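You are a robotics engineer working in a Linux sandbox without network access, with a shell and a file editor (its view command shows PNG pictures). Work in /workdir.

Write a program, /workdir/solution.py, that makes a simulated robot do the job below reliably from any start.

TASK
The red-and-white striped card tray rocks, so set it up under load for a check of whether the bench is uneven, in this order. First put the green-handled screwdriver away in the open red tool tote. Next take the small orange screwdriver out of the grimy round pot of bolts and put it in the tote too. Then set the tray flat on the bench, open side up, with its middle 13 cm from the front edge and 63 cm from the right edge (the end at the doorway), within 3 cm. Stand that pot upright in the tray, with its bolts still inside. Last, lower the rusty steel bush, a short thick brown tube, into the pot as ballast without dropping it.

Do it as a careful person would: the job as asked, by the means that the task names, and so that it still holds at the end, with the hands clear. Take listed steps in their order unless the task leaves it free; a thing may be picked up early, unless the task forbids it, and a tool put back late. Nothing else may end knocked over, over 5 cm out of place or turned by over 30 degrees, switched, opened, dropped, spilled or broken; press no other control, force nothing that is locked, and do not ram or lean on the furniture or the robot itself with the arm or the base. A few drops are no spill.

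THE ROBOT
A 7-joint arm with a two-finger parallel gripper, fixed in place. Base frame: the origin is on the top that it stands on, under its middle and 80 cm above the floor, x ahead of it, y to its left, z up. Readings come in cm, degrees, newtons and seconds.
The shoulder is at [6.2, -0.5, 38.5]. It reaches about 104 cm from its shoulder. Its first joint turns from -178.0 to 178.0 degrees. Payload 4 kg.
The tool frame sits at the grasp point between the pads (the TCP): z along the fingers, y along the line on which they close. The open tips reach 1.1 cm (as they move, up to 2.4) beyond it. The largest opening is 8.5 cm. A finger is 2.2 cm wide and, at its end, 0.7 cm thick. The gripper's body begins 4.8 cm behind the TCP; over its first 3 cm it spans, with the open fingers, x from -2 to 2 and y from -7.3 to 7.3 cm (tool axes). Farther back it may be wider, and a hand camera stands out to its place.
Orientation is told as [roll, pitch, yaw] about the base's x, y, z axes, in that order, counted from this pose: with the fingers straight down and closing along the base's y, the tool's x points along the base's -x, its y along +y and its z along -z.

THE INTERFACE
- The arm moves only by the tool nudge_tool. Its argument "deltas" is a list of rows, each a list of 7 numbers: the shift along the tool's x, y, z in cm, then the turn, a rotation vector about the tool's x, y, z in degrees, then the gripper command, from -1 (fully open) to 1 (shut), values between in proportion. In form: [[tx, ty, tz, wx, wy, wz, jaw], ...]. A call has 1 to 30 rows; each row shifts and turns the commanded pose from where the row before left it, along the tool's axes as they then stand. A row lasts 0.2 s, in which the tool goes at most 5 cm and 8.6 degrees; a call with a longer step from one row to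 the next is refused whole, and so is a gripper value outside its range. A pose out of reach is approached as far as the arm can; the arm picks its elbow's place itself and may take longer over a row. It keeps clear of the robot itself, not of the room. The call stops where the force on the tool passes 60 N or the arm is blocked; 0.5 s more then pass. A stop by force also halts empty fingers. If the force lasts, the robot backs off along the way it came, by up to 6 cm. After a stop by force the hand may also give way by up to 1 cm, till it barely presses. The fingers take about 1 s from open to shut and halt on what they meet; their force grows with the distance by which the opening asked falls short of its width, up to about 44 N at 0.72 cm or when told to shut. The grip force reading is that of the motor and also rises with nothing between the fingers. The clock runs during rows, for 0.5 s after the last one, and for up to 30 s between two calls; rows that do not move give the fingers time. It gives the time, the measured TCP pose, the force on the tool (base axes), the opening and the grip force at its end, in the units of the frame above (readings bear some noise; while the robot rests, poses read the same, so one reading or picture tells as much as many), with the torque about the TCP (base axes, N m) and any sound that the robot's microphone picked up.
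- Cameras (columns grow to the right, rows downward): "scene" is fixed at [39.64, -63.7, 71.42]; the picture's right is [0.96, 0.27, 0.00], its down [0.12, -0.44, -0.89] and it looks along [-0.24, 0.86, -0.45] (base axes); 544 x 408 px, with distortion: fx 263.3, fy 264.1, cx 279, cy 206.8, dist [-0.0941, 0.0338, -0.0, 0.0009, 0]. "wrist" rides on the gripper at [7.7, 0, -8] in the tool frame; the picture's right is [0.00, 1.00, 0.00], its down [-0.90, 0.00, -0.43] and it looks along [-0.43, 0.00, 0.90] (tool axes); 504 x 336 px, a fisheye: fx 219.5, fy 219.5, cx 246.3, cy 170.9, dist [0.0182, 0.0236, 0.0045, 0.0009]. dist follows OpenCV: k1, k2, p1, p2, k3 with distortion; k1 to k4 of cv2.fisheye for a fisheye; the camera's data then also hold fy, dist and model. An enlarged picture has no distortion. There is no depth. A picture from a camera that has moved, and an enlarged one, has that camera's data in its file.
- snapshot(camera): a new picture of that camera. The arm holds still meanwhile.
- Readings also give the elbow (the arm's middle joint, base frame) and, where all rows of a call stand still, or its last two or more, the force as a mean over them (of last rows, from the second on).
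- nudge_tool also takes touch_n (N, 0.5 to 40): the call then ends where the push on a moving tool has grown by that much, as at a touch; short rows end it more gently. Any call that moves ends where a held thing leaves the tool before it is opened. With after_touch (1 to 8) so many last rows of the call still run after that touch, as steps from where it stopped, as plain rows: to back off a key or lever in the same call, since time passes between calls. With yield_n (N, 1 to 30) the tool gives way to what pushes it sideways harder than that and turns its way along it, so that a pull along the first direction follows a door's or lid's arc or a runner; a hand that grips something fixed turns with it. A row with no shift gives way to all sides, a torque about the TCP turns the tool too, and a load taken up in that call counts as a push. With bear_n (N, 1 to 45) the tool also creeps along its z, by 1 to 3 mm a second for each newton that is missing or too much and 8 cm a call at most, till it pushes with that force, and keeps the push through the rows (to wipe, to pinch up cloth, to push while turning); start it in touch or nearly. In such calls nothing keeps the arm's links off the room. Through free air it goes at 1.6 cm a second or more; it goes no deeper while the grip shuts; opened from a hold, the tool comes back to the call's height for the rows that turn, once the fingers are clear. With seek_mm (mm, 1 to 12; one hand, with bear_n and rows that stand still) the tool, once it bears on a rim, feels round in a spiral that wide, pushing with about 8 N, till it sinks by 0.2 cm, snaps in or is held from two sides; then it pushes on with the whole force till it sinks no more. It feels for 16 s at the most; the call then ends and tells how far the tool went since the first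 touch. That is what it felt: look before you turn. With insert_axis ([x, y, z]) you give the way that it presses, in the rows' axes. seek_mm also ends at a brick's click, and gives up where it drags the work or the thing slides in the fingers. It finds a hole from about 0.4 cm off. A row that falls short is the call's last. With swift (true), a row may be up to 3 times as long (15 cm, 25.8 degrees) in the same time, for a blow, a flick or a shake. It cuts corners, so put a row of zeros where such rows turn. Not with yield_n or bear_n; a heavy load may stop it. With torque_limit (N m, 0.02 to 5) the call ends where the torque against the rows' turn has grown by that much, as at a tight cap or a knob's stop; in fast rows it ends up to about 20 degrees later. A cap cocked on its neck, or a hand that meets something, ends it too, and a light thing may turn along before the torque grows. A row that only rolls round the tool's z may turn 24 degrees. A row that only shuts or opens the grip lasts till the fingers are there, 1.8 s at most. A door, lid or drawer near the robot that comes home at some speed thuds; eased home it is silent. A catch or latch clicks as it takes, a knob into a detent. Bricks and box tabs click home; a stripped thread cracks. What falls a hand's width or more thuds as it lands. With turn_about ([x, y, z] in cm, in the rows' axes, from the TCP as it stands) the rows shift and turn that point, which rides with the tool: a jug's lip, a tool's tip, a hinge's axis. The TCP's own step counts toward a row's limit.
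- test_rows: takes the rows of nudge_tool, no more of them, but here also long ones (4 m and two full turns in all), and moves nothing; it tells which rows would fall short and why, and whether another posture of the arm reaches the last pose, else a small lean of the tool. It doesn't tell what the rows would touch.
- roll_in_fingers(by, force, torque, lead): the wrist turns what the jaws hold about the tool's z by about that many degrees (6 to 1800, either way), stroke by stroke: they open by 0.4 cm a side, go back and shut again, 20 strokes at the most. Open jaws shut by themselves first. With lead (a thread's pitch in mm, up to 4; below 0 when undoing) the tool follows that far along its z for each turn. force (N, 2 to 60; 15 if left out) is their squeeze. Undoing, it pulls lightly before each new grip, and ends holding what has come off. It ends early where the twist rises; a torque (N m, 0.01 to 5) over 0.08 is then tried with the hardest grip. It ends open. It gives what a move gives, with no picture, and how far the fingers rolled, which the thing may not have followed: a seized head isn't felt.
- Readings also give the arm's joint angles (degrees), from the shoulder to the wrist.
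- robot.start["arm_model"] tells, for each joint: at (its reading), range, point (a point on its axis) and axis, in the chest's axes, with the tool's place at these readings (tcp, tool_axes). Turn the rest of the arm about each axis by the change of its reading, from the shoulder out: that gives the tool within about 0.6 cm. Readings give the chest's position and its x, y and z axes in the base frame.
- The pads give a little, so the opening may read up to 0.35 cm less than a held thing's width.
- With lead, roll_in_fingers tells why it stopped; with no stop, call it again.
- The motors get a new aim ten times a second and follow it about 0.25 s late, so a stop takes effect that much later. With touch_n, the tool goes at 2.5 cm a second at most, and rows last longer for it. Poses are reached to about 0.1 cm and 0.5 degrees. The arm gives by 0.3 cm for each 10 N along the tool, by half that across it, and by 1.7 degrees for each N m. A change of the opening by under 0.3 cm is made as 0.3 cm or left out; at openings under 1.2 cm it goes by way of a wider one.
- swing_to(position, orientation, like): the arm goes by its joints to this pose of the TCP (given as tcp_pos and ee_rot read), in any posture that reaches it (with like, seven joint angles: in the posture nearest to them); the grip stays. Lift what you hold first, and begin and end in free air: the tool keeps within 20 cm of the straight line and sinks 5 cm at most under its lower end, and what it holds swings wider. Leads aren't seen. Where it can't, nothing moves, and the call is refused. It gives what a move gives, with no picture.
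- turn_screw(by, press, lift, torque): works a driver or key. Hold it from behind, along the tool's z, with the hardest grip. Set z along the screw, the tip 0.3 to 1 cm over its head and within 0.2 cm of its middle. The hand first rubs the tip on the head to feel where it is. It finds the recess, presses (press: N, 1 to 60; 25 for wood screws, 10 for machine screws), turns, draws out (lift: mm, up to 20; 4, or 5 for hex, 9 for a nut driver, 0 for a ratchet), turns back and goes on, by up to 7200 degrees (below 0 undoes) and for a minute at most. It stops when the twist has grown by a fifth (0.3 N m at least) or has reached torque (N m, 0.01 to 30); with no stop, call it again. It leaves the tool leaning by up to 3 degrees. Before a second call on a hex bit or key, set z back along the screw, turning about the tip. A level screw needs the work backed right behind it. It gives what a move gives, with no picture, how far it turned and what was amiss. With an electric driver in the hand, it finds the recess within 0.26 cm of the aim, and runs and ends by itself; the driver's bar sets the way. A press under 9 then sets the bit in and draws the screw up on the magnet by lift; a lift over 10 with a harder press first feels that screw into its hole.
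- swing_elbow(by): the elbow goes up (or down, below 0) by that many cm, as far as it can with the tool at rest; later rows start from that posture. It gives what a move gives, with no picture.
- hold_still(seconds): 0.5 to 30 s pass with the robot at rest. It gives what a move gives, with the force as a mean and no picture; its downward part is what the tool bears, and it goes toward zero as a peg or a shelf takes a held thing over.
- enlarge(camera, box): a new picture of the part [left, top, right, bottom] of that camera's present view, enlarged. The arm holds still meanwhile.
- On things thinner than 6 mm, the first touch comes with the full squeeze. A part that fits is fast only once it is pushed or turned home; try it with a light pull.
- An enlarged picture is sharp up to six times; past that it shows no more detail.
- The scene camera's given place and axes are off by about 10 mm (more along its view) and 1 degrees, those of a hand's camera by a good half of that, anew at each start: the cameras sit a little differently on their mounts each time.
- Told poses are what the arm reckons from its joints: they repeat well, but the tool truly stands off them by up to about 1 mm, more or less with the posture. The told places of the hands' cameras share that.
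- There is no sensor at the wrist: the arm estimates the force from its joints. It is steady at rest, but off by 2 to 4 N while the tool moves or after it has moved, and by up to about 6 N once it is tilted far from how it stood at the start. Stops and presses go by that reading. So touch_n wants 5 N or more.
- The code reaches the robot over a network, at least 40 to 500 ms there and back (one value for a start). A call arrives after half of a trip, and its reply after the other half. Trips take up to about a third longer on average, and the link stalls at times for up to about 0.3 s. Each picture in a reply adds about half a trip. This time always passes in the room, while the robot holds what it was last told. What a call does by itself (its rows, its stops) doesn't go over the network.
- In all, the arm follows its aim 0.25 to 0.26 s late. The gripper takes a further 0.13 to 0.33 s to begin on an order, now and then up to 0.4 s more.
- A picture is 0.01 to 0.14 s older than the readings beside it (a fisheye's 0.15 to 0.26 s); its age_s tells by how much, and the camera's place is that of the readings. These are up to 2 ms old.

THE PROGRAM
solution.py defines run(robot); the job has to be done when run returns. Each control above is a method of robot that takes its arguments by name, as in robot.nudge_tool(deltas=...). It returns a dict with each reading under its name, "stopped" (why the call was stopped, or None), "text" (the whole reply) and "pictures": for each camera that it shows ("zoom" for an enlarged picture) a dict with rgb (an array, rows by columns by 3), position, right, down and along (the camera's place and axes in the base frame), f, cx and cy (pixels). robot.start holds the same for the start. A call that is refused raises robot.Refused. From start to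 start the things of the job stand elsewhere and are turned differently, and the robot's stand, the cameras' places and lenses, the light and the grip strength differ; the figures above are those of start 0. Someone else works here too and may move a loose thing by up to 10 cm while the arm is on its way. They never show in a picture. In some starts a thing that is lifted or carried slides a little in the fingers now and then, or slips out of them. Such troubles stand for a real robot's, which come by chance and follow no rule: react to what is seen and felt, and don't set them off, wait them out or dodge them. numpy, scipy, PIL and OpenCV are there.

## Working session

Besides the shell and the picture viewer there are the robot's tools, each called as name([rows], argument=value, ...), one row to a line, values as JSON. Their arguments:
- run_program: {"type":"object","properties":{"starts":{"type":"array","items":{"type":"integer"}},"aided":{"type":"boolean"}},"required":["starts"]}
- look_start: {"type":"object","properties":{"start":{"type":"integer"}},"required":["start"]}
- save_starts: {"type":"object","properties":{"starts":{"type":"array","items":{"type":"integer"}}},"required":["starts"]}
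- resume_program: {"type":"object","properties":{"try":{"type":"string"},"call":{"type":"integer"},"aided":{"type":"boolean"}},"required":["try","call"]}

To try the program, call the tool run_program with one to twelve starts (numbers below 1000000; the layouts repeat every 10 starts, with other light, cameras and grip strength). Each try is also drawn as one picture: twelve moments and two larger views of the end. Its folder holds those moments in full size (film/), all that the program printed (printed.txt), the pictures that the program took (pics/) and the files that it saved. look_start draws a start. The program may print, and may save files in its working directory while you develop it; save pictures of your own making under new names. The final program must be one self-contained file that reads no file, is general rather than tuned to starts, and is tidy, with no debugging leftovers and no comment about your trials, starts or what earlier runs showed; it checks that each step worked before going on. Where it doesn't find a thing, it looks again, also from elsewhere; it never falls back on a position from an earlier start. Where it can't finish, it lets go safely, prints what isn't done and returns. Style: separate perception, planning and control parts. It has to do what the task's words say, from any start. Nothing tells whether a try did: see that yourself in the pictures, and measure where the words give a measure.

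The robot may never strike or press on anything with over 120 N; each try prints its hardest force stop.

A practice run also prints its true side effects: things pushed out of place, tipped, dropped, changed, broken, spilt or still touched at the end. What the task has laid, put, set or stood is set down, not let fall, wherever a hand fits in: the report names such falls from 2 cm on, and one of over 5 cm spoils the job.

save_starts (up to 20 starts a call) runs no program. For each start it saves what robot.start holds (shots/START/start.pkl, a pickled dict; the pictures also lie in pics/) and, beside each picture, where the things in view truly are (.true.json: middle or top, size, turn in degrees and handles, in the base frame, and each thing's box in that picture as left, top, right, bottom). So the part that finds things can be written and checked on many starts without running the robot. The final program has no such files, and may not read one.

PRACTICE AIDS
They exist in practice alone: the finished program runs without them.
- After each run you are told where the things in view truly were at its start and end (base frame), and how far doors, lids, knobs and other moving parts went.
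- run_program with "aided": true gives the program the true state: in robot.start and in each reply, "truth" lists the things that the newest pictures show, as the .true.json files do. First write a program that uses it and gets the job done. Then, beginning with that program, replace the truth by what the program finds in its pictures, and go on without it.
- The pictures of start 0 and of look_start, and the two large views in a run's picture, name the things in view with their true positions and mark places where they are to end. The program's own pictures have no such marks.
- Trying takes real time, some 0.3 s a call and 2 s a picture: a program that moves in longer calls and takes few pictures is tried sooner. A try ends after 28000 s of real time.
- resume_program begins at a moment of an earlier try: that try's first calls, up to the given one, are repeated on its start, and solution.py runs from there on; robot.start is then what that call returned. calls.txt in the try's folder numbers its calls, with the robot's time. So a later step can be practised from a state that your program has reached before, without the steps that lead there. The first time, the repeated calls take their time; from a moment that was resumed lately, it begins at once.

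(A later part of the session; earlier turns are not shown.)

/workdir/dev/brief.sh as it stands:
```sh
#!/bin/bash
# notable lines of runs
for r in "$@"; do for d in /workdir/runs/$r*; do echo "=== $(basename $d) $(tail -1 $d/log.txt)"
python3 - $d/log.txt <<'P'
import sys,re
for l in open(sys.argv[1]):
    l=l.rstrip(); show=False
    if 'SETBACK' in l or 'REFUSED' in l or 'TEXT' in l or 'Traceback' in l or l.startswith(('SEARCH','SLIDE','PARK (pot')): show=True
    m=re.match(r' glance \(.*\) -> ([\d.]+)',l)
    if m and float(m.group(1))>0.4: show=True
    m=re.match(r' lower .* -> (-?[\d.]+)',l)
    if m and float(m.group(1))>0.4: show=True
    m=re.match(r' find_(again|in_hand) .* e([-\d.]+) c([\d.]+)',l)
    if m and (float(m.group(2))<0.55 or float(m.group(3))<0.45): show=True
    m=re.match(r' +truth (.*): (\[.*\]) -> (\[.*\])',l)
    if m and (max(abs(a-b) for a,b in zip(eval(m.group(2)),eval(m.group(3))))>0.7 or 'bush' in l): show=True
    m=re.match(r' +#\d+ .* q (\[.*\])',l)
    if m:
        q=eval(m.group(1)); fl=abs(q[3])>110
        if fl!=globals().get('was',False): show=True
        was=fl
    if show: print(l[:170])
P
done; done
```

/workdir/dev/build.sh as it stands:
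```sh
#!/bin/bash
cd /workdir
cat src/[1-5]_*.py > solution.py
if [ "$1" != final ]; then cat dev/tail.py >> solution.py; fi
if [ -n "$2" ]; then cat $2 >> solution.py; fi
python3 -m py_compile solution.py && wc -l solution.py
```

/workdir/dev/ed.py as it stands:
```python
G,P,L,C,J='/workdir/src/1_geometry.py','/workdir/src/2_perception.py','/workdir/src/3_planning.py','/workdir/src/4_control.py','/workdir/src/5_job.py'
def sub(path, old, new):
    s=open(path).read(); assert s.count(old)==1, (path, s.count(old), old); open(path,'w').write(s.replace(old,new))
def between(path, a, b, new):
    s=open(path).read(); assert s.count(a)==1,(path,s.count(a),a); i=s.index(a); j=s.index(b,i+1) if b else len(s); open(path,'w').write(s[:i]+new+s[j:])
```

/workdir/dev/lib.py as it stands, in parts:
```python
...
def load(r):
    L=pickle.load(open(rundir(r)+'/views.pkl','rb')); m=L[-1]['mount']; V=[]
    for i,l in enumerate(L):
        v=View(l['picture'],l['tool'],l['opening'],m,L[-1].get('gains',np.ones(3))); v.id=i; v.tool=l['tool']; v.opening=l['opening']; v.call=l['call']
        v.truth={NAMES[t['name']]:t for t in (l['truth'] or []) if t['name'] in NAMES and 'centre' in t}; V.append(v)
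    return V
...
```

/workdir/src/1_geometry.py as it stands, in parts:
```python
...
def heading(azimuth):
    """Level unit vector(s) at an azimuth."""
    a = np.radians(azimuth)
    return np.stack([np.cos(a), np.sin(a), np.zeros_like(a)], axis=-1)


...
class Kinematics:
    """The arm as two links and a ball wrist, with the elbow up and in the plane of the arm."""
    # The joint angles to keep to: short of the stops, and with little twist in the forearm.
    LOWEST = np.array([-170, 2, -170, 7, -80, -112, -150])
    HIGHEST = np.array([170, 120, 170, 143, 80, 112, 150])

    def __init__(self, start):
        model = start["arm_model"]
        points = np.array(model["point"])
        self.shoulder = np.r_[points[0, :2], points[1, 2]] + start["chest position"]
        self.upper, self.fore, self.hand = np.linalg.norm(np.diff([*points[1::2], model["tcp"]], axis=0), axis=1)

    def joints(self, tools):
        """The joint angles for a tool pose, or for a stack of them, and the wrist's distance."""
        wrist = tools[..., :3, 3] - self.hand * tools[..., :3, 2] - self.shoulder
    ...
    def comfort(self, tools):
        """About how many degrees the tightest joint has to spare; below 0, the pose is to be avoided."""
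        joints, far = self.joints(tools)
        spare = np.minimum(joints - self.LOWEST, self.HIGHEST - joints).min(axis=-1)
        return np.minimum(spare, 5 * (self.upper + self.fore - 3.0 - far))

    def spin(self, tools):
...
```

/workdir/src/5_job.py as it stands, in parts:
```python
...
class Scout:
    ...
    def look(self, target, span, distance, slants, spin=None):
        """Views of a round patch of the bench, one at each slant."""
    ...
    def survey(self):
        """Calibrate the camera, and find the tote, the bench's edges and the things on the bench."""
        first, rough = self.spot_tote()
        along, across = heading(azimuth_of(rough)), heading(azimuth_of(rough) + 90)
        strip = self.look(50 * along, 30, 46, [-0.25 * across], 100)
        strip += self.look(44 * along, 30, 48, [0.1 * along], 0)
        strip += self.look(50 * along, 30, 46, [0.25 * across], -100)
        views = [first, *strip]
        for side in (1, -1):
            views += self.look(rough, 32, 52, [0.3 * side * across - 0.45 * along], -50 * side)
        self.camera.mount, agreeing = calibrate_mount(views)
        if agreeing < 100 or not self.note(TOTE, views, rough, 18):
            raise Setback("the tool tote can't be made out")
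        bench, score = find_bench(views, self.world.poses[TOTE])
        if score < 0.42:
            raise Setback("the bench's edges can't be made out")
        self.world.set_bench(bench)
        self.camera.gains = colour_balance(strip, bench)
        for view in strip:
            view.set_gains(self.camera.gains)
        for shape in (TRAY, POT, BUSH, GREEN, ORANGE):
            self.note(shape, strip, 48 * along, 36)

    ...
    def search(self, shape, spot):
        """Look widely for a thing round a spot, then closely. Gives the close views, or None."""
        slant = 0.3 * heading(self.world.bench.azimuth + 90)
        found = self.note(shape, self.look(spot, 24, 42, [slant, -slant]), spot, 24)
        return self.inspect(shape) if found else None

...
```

run_program(starts=[304,4,0], aided=true)

```text
start 304: the program ran to its end; ended at 294 s after 71 calls; force stops 0; side effects: none; picture: runs/025_start304/film.png
truly, at the start (base frame, cm): green screwdriver middle [14.8, 31.9, 2.5], turned 135.0 degrees; open red tool tote middle [61.5, 62.9, 9.0], turned 45.0 degrees; small orange screwdriver middle [45.3, 38.2, 3.1], turned 60.0 degrees; striped card tray middle [21.8, 24.8, 1.1], turned 135.0 degrees; bench front strip top [32.5, 33.9, 0.0], turned 45.0 degrees; grimy bolt pot middle [45.3, 38.2, 3.3], turned 45.0 degrees; striped card tray top [21.8, 24.8, 0.2], turned 135.0 degrees; rusty steel bush middle [31.9, 33.7, 3.3], turned 164.0 degrees; floral cloth middle [0.3, 45.3, 0.4], its own corners [[-1.3, 17.6, 0.1], [26.9, 48.1, 0.1], [2.6, 72.3, 0.1], [-26.3, 41.2, 0.1]], 84% lying open; black knurled idle screw middle [30.0, 66.3, 11.2], turned -57.0 degrees; black-lidded gas reducer middle [23.7, 70.7, 5.8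], turned -57.0 degrees
truly, at the end (base frame, cm): green screwdriver middle [14.8, 31.9, 2.5], turned 135.0 degrees; open red tool tote middle [61.5, 62.9, 9.0], turned 45.0 degrees; small orange screwdriver middle [45.3, 38.2, 3.1], turned 60.0 degrees; striped card tray middle [21.8, 24.8, 1.1], turned 135.0 degrees; bench front strip top [32.5, 33.9, 0.0], turned 45.0 degrees; grimy bolt pot middle [45.3, 38.2, 3.3], turned 45.0 degrees; striped card tray top [21.8, 24.8, 0.2], turned 135.0 degrees; rusty steel bush middle [31.9, 33.7, 3.3], turned 164.0 degrees; black knurled idle screw middle [30.0, 66.3, 11.2], turned -57.0 degrees; dark bolt middle [44.2, 37.1, 1.2], turned 49.0 degrees; dark bolt middle [45.7, 36.1, 1.2], turned 45.0 degrees; thread tape spool middle [31.5, 59.0, 1.3], turned 55.0 degrees
truly, parts that move: probe rod slides from -85 (shut) to 0 (open) mm: -0 at the start, -0 to -0 on the way, -0 at the end
34 22 [-6. 32. 22.] [79, 26, -40, 121] [10.0, 17.88, 76.41] 
38 22 [-7. 36. 22.] [82, 30, -39, 114] [9.59, 20.49, 75.1] 
42 22 [-9. 40. 22.] [85, 34, -37, 106] [8.79, 23.41, 73.39] 
36 32 [-6. 34. 32.] [77, 17, -41, 108] [9.3, 11.5, 78.8] 
40 32 [-8. 38. 32.] [83, 22, -37, 101] [8.5, 15.1, 77.7] 
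44 32 [-9. 41. 32.] [85, 27, -37, 94] [8.3, 18.69, 76.1] 
47 32 [-10.  44.  32.] [88, 30, -35, 88] [7.59, 21.01, 74.89] 
38 42 [-1. 37. 42.] [65, 15, -45, 92] [10.99, 9.09, 79.3] d (arm near the robot's body); the comm
44 42 [-9. 41. 42.] [81, 24, -45, 81] [9.39, 16.38, 77.1] 
48 42 [-10.  45.  42.] [89, 27, -35, 74] [6.97, 18.81, 76.1] 
52 42 [-12.  49.  42.] [94, 33, -32, 63] [5.1, 22.59, 74.02]

start 4: the program ran to its end; ended at 203 s after 69 calls; force stops 0; side effects: none; picture: runs/025_start4/film.png
truly, at the start (base frame, cm): green screwdriver middle [14.8, 31.9, 2.5], turned 135.0 degrees; open red tool tote middle [61.5, 62.9, 9.0], turned 45.0 degrees; small orange screwdriver middle [45.4, 38.2, 3.1], turned 60.0 degrees; striped card tray middle [21.9, 24.8, 1.1], turned 135.0 degrees; bench front strip top [32.5, 33.9, 0.0], turned 45.0 degrees; grimy bolt pot middle [45.3, 38.2, 3.3], turned 45.0 degrees; striped card tray top [21.9, 24.8, 0.2], turned 135.0 degrees; rusty steel bush middle [31.9, 33.7, 3.3], turned 164.0 degrees; black knurled idle screw middle [30.0, 66.3, 11.2], turned -57.0 degrees; floral cloth middle [0.3, 45.3, 0.4], its own corners [[-1.2, 17.6, 0.1], [26.9, 48.1, 0.1], [2.6, 72.3, 0.1], [-26.3, 41.2, 0.1]], 84% lying open; black-lidded gas reducer middle [23.7, 70.7, 5.8], turned -57.0 degrees
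truly, at the end (base frame, cm): green screwdriver middle [14.8, 31.9, 2.5], turned 135.0 degrees; open red tool tote middle [61.5, 62.9, 9.0], turned 45.0 degrees; small orange screwdriver middle [45.4, 38.2, 3.1], turned 60.0 degrees; striped card tray middle [21.9, 24.8, 1.1], turned 135.0 degrees; bench front strip top [32.5, 33.9, 0.0], turned 45.0 degrees; grimy bolt pot middle [45.3, 38.2, 3.3], turned 45.0 degrees; striped card tray top [21.9, 24.8, 0.2], turned 135.0 degrees; rusty steel bush middle [31.9, 33.7, 3.3], turned 164.0 degrees; black knurled idle screw middle [30.0, 66.3, 11.2], turned -57.0 degrees; dark bolt middle [44.2, 37.1, 1.2], turned 49.0 degrees; dark bolt middle [45.8, 36.1, 1.2], turned 45.0 degrees; thread tape spool middle [31.5, 59.0, 1.3], turned 55.0 degrees
34 22 [13. 33. 22.] [86, 20, 10, 122] [7.71, 14.79, 77.8] ed (arm near the robot's body); the com
38 22 [ 8. 38. 22.] [92, 24, 7, 116] [5.98, 17.32, 76.9] 
42 22 [ 4. 42. 22.] [100, 28, 9, 108] [3.2, 19.8, 75.52] 
36 32 [21. 33. 32.] [78, 12, 15, 110] [8.5, 8.99, 79.49] 
40 32 [18. 38. 32.] [80, 17, 11, 103] [8.71, 12.29, 78.6] 
44 32 [12. 44. 32.] [89, 22, 10, 96] [6.69, 15.9, 77.41] 
47 32 [ 6. 47. 32.] [96, 26, 9, 90] [4.6, 18.29, 76.31] 
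38 42 [22. 34. 42.] [82, 10, 21, 94] [7.49, 6.99, 79.88] 
44 42 [18. 42. 42.] [82, 18, 13, 83] [8.28, 12.89, 78.49] 
48 42 [ 9. 48. 42.] [94, 23, 12, 75] [5.31, 16.71, 77.1] 
52 42 [ 5. 52. 42.] [98, 29, 12, 66] [3.71, 20.5, 75.19]

start 0: the program ran to its end; ended at 197 s after 71 calls; force stops 0; side effects: none; picture: runs/025_start0/film.png
truly, at the start (base frame, cm): green screwdriver middle [15.9, 23.0, 2.5], turned 135.0 degrees; open red tool tote middle [64.5, 65.8, 9.0], turned 53.0 degrees; small orange screwdriver middle [45.3, 38.2, 3.1], turned 60.0 degrees; striped card tray middle [23.0, 15.9, 1.1], turned 135.0 degrees; bench front strip top [32.5, 33.9, 0.0], turned 45.0 degrees; grimy bolt pot middle [45.3, 38.2, 3.3], turned 45.0 degrees; striped card tray top [23.0, 15.9, 0.2], turned 135.0 degrees; rusty steel bush middle [20.6, 32.7, 3.3], turned 156.0 degrees
truly, at the end (base frame, cm): green screwdriver middle [15.9, 23.0, 2.5], turned 135.0 degrees; open red tool tote middle [64.5, 65.8, 9.0], turned 53.0 degrees; small orange screwdriver middle [45.3, 38.2, 3.1], turned 60.0 degrees; striped card tray middle [23.0, 15.9, 1.1], turned 135.0 degrees; bench front strip top [32.5, 33.9, 0.0], turned 45.0 degrees; grimy bolt pot middle [45.3, 38.2, 3.3], turned 45.0 degrees; striped card tray top [23.0, 15.9, 0.2], turned 135.0 degrees; rusty steel bush middle [20.6, 32.7, 3.3], turned 156.0 degrees; black knurled idle screw middle [30.0, 66.3, 11.2], turned -57.0 degrees; dark bolt middle [44.2, 37.1, 1.2], turned 49.0 degrees; dark bolt middle [45.7, 36.1, 1.2], turned 45.0 degrees; thread tape spool middle [31.5, 59.0, 1.3], turned 55.0 degrees
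truly, parts that move: probe rod slides from -85 (shut) to 0 (open) mm: -0 at the start, -0 to -0 on the way, -0 at the end
34 22 [13. 33. 22.] [82, 20, 6, 122] [8.51, 14.48, 77.9] 
38 22 [11. 38. 22.] [89, 24, 8, 115] [6.91, 17.4, 76.8] 
42 22 [ 4. 42. 22.] [98, 29, 7, 107] [3.7, 20.1, 75.4] 
36 32 [21. 33. 32.] [76, 13, 13, 110] [8.8, 8.9, 79.5] 
40 32 [19. 38. 32.] [80, 18, 12, 102] [8.91, 12.7, 78.5] 
44 32 [14. 43. 32.] [87, 22, 10, 95] [7.4, 16.09, 77.31] 
47 32 [ 8. 47. 32.] [94, 26, 10, 90] [5.21, 18.31, 76.41] 
38 42 [23. 34. 42.] [81, 10, 22, 94] [7.7, 7.19, 79.91] 
44 42 [20. 42. 42.] [82, 18, 15, 83] [8.4, 12.91, 78.5] 
48 42 [11. 47. 42.] [91, 23, 12, 75] [6.12, 16.79, 77.07] 
52 42 [ 5. 52. 42.] [98, 29, 12, 66] [3.71, 20.31, 75.19]
```

```bash
cd /workdir; cat > dev/elbow.py <<'E'
import sys,re,glob,pickle,numpy as np
from scipy.spatial.transform import Rotation as R
from scipy.optimize import least_squares
m=pickle.load(open('/workdir/shots/17/start.pkl','rb'))['arm_model']
def fk(q):
    pts=[np.array(p) for p in m['point']]+[np.array(m['tcp'])]; ax=[np.array(a) for a in m['axis']]
    for i in range(7):
        r=R.from_rotvec(ax[i]*(q[i]-m['at'][i]),degrees=True)
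        for j in range(i+1,8):
            pts[j]=pts[i]+r.apply(pts[j]-pts[i])
            if j<7: ax[j]=r.apply(ax[j])
    return pts[3]+(0,0,38.48),pts[7]+(0,0,38.48)
B=np.array([(7.7,14.8,77.8),(6,17.3,76.9),(3.2,19.8,75.5),(8.5,9,79.5),(8.7,12.3,78.6),(6.7,15.9,77.4),(4.6,18.3,76.3),(7.5,7,79.9),(8.3,12.9,78.5),(5.3,16.7,77.1),(3.7,20.5,75.2),(8.5,14.5,77.9),(6.9,17.4,76.8),(8.8,8.9,79.5),(8.9,12.7,78.5),(7.4,16.1,77.3),(5.2,18.3,76.4),(7.7,7.2,79.9)])
f=least_squares(lambda p:np.linalg.norm(B[:,:2]-p[:2],axis=1)-p[2],[-2,10,10]).x
print('circle',f)
for d in sorted(sum((glob.glob(f'/workdir/runs/{a}*') for a in sys.argv[1:]),[])):
    Q=[];tags=[];tag=''
    for l in open(d+'/log.txt'):
        if re.match('[A-Z]',l): tag=l.strip()[:28]
        g=re.search(r'#(\d+).* p(\[.*?\]).* q (\[.*?\])',l)
        if not g: continue
        p=np.array(eval(g.group(2))); q=[0]+eval(g.group(3)); t=fk(q)[1]
        q[0]=(np.degrees(np.arctan2(p[1],p[0]-6)-np.arctan2(t[1],t[0]-6))+180)%360-180
        Q.append(q); tags.append((int(g.group(1)),tag))
    Q=np.array(Q,float); out=[]
    for a,b,t in zip(Q,Q[1:],tags[1:]):
        c=min((np.linalg.norm(e[:2]-f[:2])-f[2],tuple(np.round(e).astype(int).tolist())) for e in (fk(a+s*(b-a))[0] for s in (0,.25,.5,.75,1)))
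        if c[0]<2.0: out.append(f"#{t[0]} {t[1]} {c[0]:.1f}{c[1]}")
    print(d.split('/')[-1],'; '.join(out))
E
python3 dev/elbow.py 013 014 022
```

```text
circle [-1.42606072 10.85397507 10.05258266]
013_start121 
013_start14 
013_start15 
013_start23 
013_start241 
013_start25 
013_start32 #4 SWING_OUT (48.35) -1.8(5, 16, 77)
013_start7 #4 SWING_OUT (47.67) 0.2(8, 15, 78)
014_start300 #292 LOCATE (pot of bolts) 1.9(8, 19, 76); #295 TAKE_HOLD (steel bush, Grasp 1.9(8, 19, 76)
014_start301 
014_start302 
014_start303 
014_start304 #4 SWING_OUT (47.01) -0.0(9, 12, 79); #11 SWING_OUT (47.01) 1.5(8, 5, 80); #14 SWING_OUT (47.01) 0.7(9, 10, 79)
014_start305 
014_start306 
014_start307 #4 SWING_OUT (46.52) 1.6(10, 13, 78); #11 SWING_OUT (46.52) 1.2(8, 5, 80); #14 SWING_OUT (46.52) 0.4(9, 10, 79)
014_start308 
014_start309 
022_start12 
022_start304 #12 SWING_OUT (50.00) 0.1(9, 12, 79); #13 RECOVER () 0.1(9, 12, 79); #14 SWING_OUT (50.00) 0.1(9, 12, 79); #15 SWING_OUT (50.00) 0.7(9, 11, 79)
022_start308 
022_start402 #272 LOCATE (card tray) 1.8(8, 19, 76); #275 LOCATE (card tray) 1.8(8, 19, 76)
022_start405 
022_start7 #2 SWING_OUT (50.00) 2.0(9, 5, 80)
```

```bash
cd /workdir; python3 - <<'E'
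exec(open('/workdir/dev/ed.py').read())
sub(G,'''    HIGHEST = np.array([170, 120, 170, 143, 80, 112, 150])
''','''    HIGHEST = np.array([170, 120, 170, 143, 80, 112, 150])
    MAST_HEAD, ELBOW_ROOM = np.array([-1.5, 11.0, 0.0]), 11.0  # seen from above, the elbow keeps this far off it
''')
sub(G,'''        return np.minimum(spare, 5 * (self.upper + self.fore - 3.0 - far))
''','''        elbow = self.shoulder + self.upper * np.sin(np.radians(joints[..., 1:2])) * heading(joints[..., 0])
        off_mast = np.linalg.norm((elbow - self.MAST_HEAD)[..., :2], axis=-1) - self.ELBOW_ROOM
        return np.min([spare, 5 * (self.upper + self.fore - 3.0 - far), 4 * off_mast], axis=0)
''')
sub(J,'''        strip += self.look(44 * along, 30, 48, [0.1 * along], 0)
        strip += self.look(50 * along, 30, 46, [0.25 * across], -100)
        views = [first, *strip]
        for side in (1, -1):
            views += self.look(rough, 32, 52, [0.3 * side * across - 0.45 * along], -50 * side)
''','''        strip += self.look(44 * along, 30, 48, [0.18 * along], 0)
        views = [first]
        for side in (-1, 1):
            views += self.look(rough, 32, 52, [0.3 * side * across - 0.45 * along], -50 * side)
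        strip += self.look(50 * along, 30, 46, [0.25 * across], -100)  # last, as the elbow then passes below the mast
        views += strip
''')
E
sed -i 's/# last, as the elbow then passes below the mast/# last, to come round the mast from afar/' src/5_job.py; awk 'length>120 {print FILENAME": "FNR": "$0}' src/*.py; dev/build.sh; for i in 0 1 2 3 4 5 6 7 8 9; do python3 dev/fake.py $i | tail -3; done
```

```text
1978 solution.py
0 bush [-2.5  0.1  4.8] ok  calls 175 pics 47 12s {'bend': (-16.83, 114), 'comfort': (-5.48, 3), 'bench': (0.09, 37), 'hand-pot o': (0.1, 169), 'high-green': (-5.4, 29), 'high-orang': (-6.0, 63), 'high-pot o': (-0.3, 134)}
1 bush [-2.5  0.1  4.8] ok  calls 150 pics 36 9s {'bend': (-12.1, 89), 'comfort': (-0.16, 71), 'bench': (0.07, 33), 'hand-card ': (0.1, 8), 'hand-pot o': (0.1, 144), 'high-green': (-5.4, 22), 'high-orang': (-5.4, 63), 'high-pot o': (-0.3, 112)}
2 bush [-2.5  0.1  4.8] ok  calls 161 pics 38 11s {'bend': (-14.62, 98), 'comfort': (-0.3, 78), 'bench': (0.22, 78), 'hand-pot o': (0.1, 155), 'high-green': (-5.4, 32), 'high-orang': (-5.4, 70), 'high-pot o': (-0.3, 122)}
3 bush [-2.5  0.1  4.9] ok  calls 180 pics 47 10s {'bend': (-15.51, 118), 'comfort': (-3.21, 3), 'bench': (0.07, 37), 'hand-card ': (0.1, 8), 'hand-pot o': (0.1, 174), 'high-green': (-5.4, 29), 'high-orang': (-5.4, 67), 'high-pot o': (-0.3, 140)}
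4 bush [-2.5  0.1  4.9] ok  calls 174 pics 47 11s {'bend': (-4.69, 113), 'comfort': (-0.3, 71), 'bench': (0.22, 71), 'hand-pot o': (0.1, 168), 'high-green': (-5.4, 25), 'high-orang': (-5.4, 63), 'high-pot o': (-0.3, 136)}
5 bush [-2.5  0.1  4.8] ok  calls 177 pics 47 10s {'bend': (-9.35, 113), 'comfort': (-1.58, 3), 'bench': (0.08, 33), 'hand-orang': (0.05, 72), 'hand-card ': (0.26, 8), 'hand-pot o': (0.07, 171), 'high-green': (-5.7, 25), 'high-orang': (-5.4, 63), 'high-pot o': (-0.3, 137)}
6 bush [-2.5  0.1  4.8] ok  calls 156 pics 42 9s {'bend': (-12.08, 91), 'comfort': (-0.17, 71), 'bench': (0.07, 33), 'hand-card ': (0.1, 8), 'hand-pot o': (0.1, 150), 'high-green': (-5.4, 25), 'high-orang': (-5.4, 63), 'high-pot o': (-0.3, 113)}
7 bush [-2.5  0.1  4.9] ok  calls 175 pics 47 12s {'bend': (-15.11, 113), 'comfort': (-4.71, 3), 'bench': (0.22, 71), 'hand-pot o': (0.1, 169), 'high-green': (-5.4, 25), 'high-orang': (-5.4, 63), 'high-pot o': (-0.3, 137)}
8 bush [-2.5  0.1  4.8] ok  calls 177 pics 45 11s {'bend': (-14.47, 114), 'comfort': (-4.38, 3), 'bench': (0.21, 74), 'hand-orang': (-0.15, 75), 'hand-pot o': (0.07, 171), 'hand-fixed': (0.23, 70), 'high-green': (-5.4, 28), 'high-orang': (-5.4, 65), 'high-pot o': (-0.3, 138)}
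9 bush [-2.5  0.1  4.8] ok  calls 151 pics 38 9s {'bend': (-15.1, 87), 'comfort': (-0.46, 67), 'bench': (0.07, 33), 'hand-orang': (-0.09, 68), 'hand-card ': (0.1, 8), 'hand-pot o': (0.07, 145), 'high-green': (-5.7, 25), 'high-orang': (-5.4, 59), 'high-pot o': (-0.3, 108)}
```

```bash
cd /workdir; grep -n -B16 -A22 "orange screwdriver has been moved" runs/022_start304/log.txt | cut -c1-230; dev/brief.sh 022 | cut -c1-200 | head -60
```

```text
87-   #92 nudge 6  t188.1 p[58.22, 48.2, 25.38] r[-21.1, -10.8, 137.4] F[0.1, 0.4, 0.5] w8.51/0.0 q [50, -14, 64, -4, 48, -80]  
88- find_screwdriver green screwdriver v[13, 14] [ 61.62  57.67   2.22 104.71 101.03   0.  ] e0.51 c1.00 s1.00 ERR [-0.03  0.75 -0.33] tyaw 107.0 ttilt 30/101 0.9s
89-LOCATE (orange screwdriver)
90-   #95 nudge 10  t193.3 p[38.76, 47.63, 21.01] r[18.8, 19.4, 157.0] F[2.5, 1.6, 2.3] w8.51/0.1 q [61, 2, 48, 17, 90, -94]  
91-   #98 nudge 8  t196.9 p[38.09, 35.47, 22.86] r[-17.1, 2.4, 146.3] F[1.9, 0.4, 1.9] w8.51/0.0 q [26, -10, 114, 12, 24, -92]  
92- find_screwdriver orange screwdriver v[15, 16] [ 42.88  38.8    4.56  -1.51 130.     0.  ] e0.52 c0.94 s1.00 ERR [-0.43  0.55 -0.21] tyaw 60.0 ttilt 58/130 0.7s
93-PUT_AWAY (orange screwdriver)
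94- tote_path (orange screwdriver) -> (0.17, 1.00, (F([47.74 61.43 27.49] z[ 0.24  0.44 -0.86]), F([47.74 61.43 17.49] z[ 0.24  0.44 -0.86]), F([47.48 59.31 14.61] z[ 0.31  0.27 -0.91]), F([49.85 58.54 12.33] z[ 0.58 -0.22 -0.79])
95-TAKE_HOLD (orange screwdriver, Grasp([43.03 38.58  5.77] z[-0.12  0.18 -0.98] x[-0.98  0.14  0.15] c1.0))
96-   #101 nudge 30  t210.0 p[42.59, 36.59, 16.61] r[4.6, 8.9, -59.9] F[0.3, 0.9, 2.9] w8.51/0.0 q [54, -54, 96, 49, 48, 39]  
97-   #102 nudge 10  t212.6 p[44.13, 36.94, 14.56] r[9.3, 8.6, -7.9] F[2.4, 0.7, 0.6] w8.51/0.1 q [67, -67, 88, 55, 60, 93]  
98-   #103 swing 0  t215.7 p[44.11, 36.94, 14.57] r[9.3, 8.5, -7.9] F[1.4, 2.2, 1.0] w8.51/0.1 q [48, -15, 89, -2, 43, 135]  
99-   #104 nudge 2  t217.5 p[44.14, 36.97, 14.54] r[9.3, 8.6, -7.9] F[1.4, 1.8, 0.6] w3.37/0.1 q [48, -15, 89, -2, 43, 135]  
100-   #105 nudge 9 10 t219.9 p[43.59, 37.81, 10.2] r[9.3, 8.6, -7.9] F[2.1, 0.7, 1.0] w3.37/0.0 q [52, -14, 90, -3, 38, 135]  
101- find_again orange screwdriver v[17] [ 43.6   38.54   4.56  -1.51 130.     0.  ] e0.35 c1.00 s1.00 ERR [ 0.29  0.29 -0.21] tyaw 60.0 ttilt 58/130 0.1s
102- glance (orange screwdriver) -> 0.76 0.1s
103:!! SETBACK in take_hold: the orange screwdriver has been moved
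104-RECOVER ()
105-   #108 nudge 9 15 t223.8 p[44.17, 36.95, 14.62] r[9.3, 8.5, -7.9] F[-0.4, 1.9, -0.1] w3.37/0.1 q [48, -15, 89, -2, 43, 135]  
106-   #109 nudge 2  t225.8 p[44.16, 36.96, 14.56] r[9.7, 8.2, -7.9] F[0.2, 2.3, 0.5] w8.51/0.0 q [48, -15, 90, -2, 42, 135]  
107-LOCATE (tool tote)
108-   #110 nudge 18  t230.1 p[63.97, 41.36, 36.73] r[-11.0, 32.9, -105.4] F[-0.4, 0.6, 1.4] w8.51/0.2 q [51, -3, 44, -31, 75, 61]  
109-   #113 nudge 10  t234.3 p[43.33, 60.85, 38.66] r[24.0, 13.6, -102.1] F[2.2, 0.1, 2.8] w8.51/0.1 q [47, 24, 47, 3, 69, 12]  
110-   #114 swing 0  t235.7 p[43.35, 60.82, 38.74] r[23.9, 13.7, -102.2] F[1.1, 2.0, 1.4] w8.51/0.1 q [46, 12, 47, 12, 70, 8]  
111- find_tote tool tote v[18, 19] [61.53 63.08  0.   44.94  0.    0.  ] e0.89 c0.65 s1.00 ERR [ 0.03  0.18 -0.  ] tyaw 45.0 ttilt 0/0 0.4s
112-LOCATE (orange screwdriver)
113-   #117 nudge 10  t240.0 p[41.67, 39.59, 23.76] r[6.0, -7.0, -109.6] F[0.9, 2.3, 1.2] w8.51/0.0 q [42, 6, 77, 4, 66, 18]  
114-   #120 nudge 8  t243.9 p[41.47, 27.1, 20.15] r[-7.4, 30.5, -113.1] F[1.8, 2.0, 1.7] w8.51/0.0 q [37, -39, 123, -23, 12, 70]  
115-   #121 swing 0  t246.6 p[41.4, 27.09, 20.09] r[-7.5, 30.3, -113.1] F[1.3, 0.8, 1.4] w8.51/0.0 q [30, -4, 124, -69, 28, 113]  
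116- find_screwdriver orange screwdriver v[20, 21] [ 42.93  38.56   4.53  -3.69 126.64   0.  ] e0.52 c0.94 s1.00 ERR [-0.29  0.22 -0.12] tyaw 60.0 ttilt 58/127 0.5s
117-PUT_AWAY (orange screwdriver)
118- tote_path (orange screwdriver) -> (0.17, 1.01, (F([47.67 61.39 27.49] z[ 0.25  0.44 -0.86]), F([47.67 61.39 17.49] z[ 0.25  0.44 -0.86]), F([47.38 59.27 14.61] z[ 0.32  0.27 -0.91]), F([49.67 58.44 12.31] z[ 0.57 -0.23 -0.79]
119-TAKE_HOLD (orange screwdriver, Grasp([43.03 38.55  5.77] z[-0.08  0.01 -1.  ] x[-0.99  0.06  0.08] c0.0))
120-   #124 nudge 22  t257.1 p[43.89, 38.53, 14.79] r[0.1, 4.8, -4.0] F[0.1, 2.2, 0.7] w8.51/0.0 q [49, 2, 81, -6, 53, 137]  
121-   #125 nudge 2  t258.9 p[43.87, 38.52, 14.78] r[0.1, 4.8, -4.0] F[0.1, 2.0, 0.8] w3.37/0.2 q [49, 2, 82, -6, 53, 137]  
122-   #126 nudge 10 10 t261.6 p[43.36, 38.55, 10.26] r[0.0, 4.3, -3.5] F[0.1, 1.7, 1.3] w3.37/0.0 q [53, 2, 84, -7, 47, 137]  
123- find_again orange screwdriver v[22] [ 43.1   38.66   4.53  -3.69 126.64   0.  ] e0.57 c0.73 s1.00 ERR [-0.12  0.32 -0.12] tyaw 60.0 ttilt 58/127 0.1s
124- glance (orange screwdriver) -> 0.20 0.1s
125-   #129 nudge 9 10 t265.4 p[43.24, 38.68, 5.74] r[0.0, 4.5, -3.6] F[1.6, -0.2, 0.5] w3.37/0.0 q [58, 1, 84, -6, 42, 137]  
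=== 022_start12 real 639 cpu 42
 find_again green screwdriver v[8] [ 17.77  22.36   2.   134.64  84.08   0.  ] e0.49 c0.99 s1.00 ERR [-0.34  0.52  0.06] tyaw 135.0 ttilt 4/84 0.2s
 glance (green screwdriver) -> 0.57 0.2s
=== 022_start304 real 834 cpu 51
      TEXT stopped in row 11: the arm was blocked (forearm on the robot's body); the commanded pose is now the measured one
!! SETBACK in survey: the arm stopped on its way (stopped in row 11: the arm was blocked (forearm on the robot's body); the commanded pose is now the measured one)
 find_again orange screwdriver v[17] [ 43.6   38.54   4.56  -1.51 130.     0.  ] e0.35 c1.00 s1.00 ERR [ 0.29  0.29 -0.21] tyaw 60.0 ttilt 58/130 0.1s
 glance (orange screwdriver) -> 0.76 0.1s
!! SETBACK in take_hold: the orange screwdriver has been moved
=== 022_start308 real 796 cpu 42
 find_again green screwdriver v[8] [30.48  3.87  2.24 90.34 85.17  0.  ] e0.38 c1.00 s1.00 ERR [-0.06  0.4   0.2 ] tyaw 90.0 ttilt 4/85 0.1s
 find_again orange screwdriver v[14] [ 52.62  -3.16   4.76 -48.87 126.53   0.  ] e0.51 c0.70 s1.00 ERR [-0.11  0.27  0.11] tyaw 15.0 ttilt 58/127 0.1s
 find_in_hand steel bush v[23] [48.32  3.67  4.47  0.   -0.09 -0.25] e0.82 c0.42 s0.74 ERR [-0.08 -0.03  0.07] tyaw 3.0 ttilt 0/0 0.3s
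 find_in_hand steel bush v[47] [52.66  7.67  4.49  0.1  -0.19 -0.19] e0.84 c0.44 s0.83 ERR [-0.04 -0.03  0.09] tyaw 3.0 ttilt 0/0 0.2s
=== 022_start402 real 609 cpu 41
 find_again orange screwdriver v[15] [ 43.12  38.48   4.57  -7.35 124.88   0.  ] e0.47 c0.84 s1.00 ERR [-0.16  0.01 -0.02] tyaw 60.0 ttilt 58/125 0.1s
=== 022_start405 real 740 cpu 46
 find_again green screwdriver v[8] [33.21  2.84  2.16 89.88 85.38  0.  ] e0.50 c1.00 s1.00 ERR [0.02 0.38 0.09] tyaw 90.0 ttilt 4/85 0.1s
      truth small orange screwdriver: [85.2, 2.3, 1.5] -> [85.9, 2.5, 0.9] yaw 12.0 tilt 88
 find_in_hand steel bush v[26] [58.2   8.52  4.31  0.   -0.54 -0.15] e0.79 c0.39 s0.69 ERR [ 0.1  -0.08 -0.19] tyaw 113.0 ttilt 0/1 0.2s
 glance (card tray) -> 0.46 0.4s
 find_in_hand steel bush v[52] [58.07  8.57  4.46 -0.3  -0.24 -0.1 ] e0.82 c0.40 s0.74 ERR [ 0.17 -0.13 -0.14] tyaw 112.0 ttilt 0/0 0.2s
 find_in_hand steel bush v[53] [57.34  8.09 11.58 -0.3  -0.29 -0.2 ] e0.76 c0.41 s0.74 ERR [ 0.14 -0.11 -0.22] tyaw 112.0 ttilt 0/0 0.2s
=== 022_start7 real 751 cpu 48
 glance (green screwdriver) -> 0.41 0.2s
 find_in_hand card tray v[34] [ 23.08  16.82   1.26 134.9    0.     0.55] e0.74 c0.43 s0.50 ERR [-0.12 -0.08  0.01] tyaw 135.0 ttilt 0/1 0.2s
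 find_in_hand card tray v[35] [ 32.3   33.82   1.28 134.9    0.     0.2 ] e0.80 c0.39 s0.50 ERR [-0.2  -0.07  0.03] tyaw 135.0 ttilt 0/0 0.2s
      truth rusty steel bush: [30.5, 31.4, 5.6] -> [30.4, 31.3, 5.5] yaw 87.0 tilt 3
```

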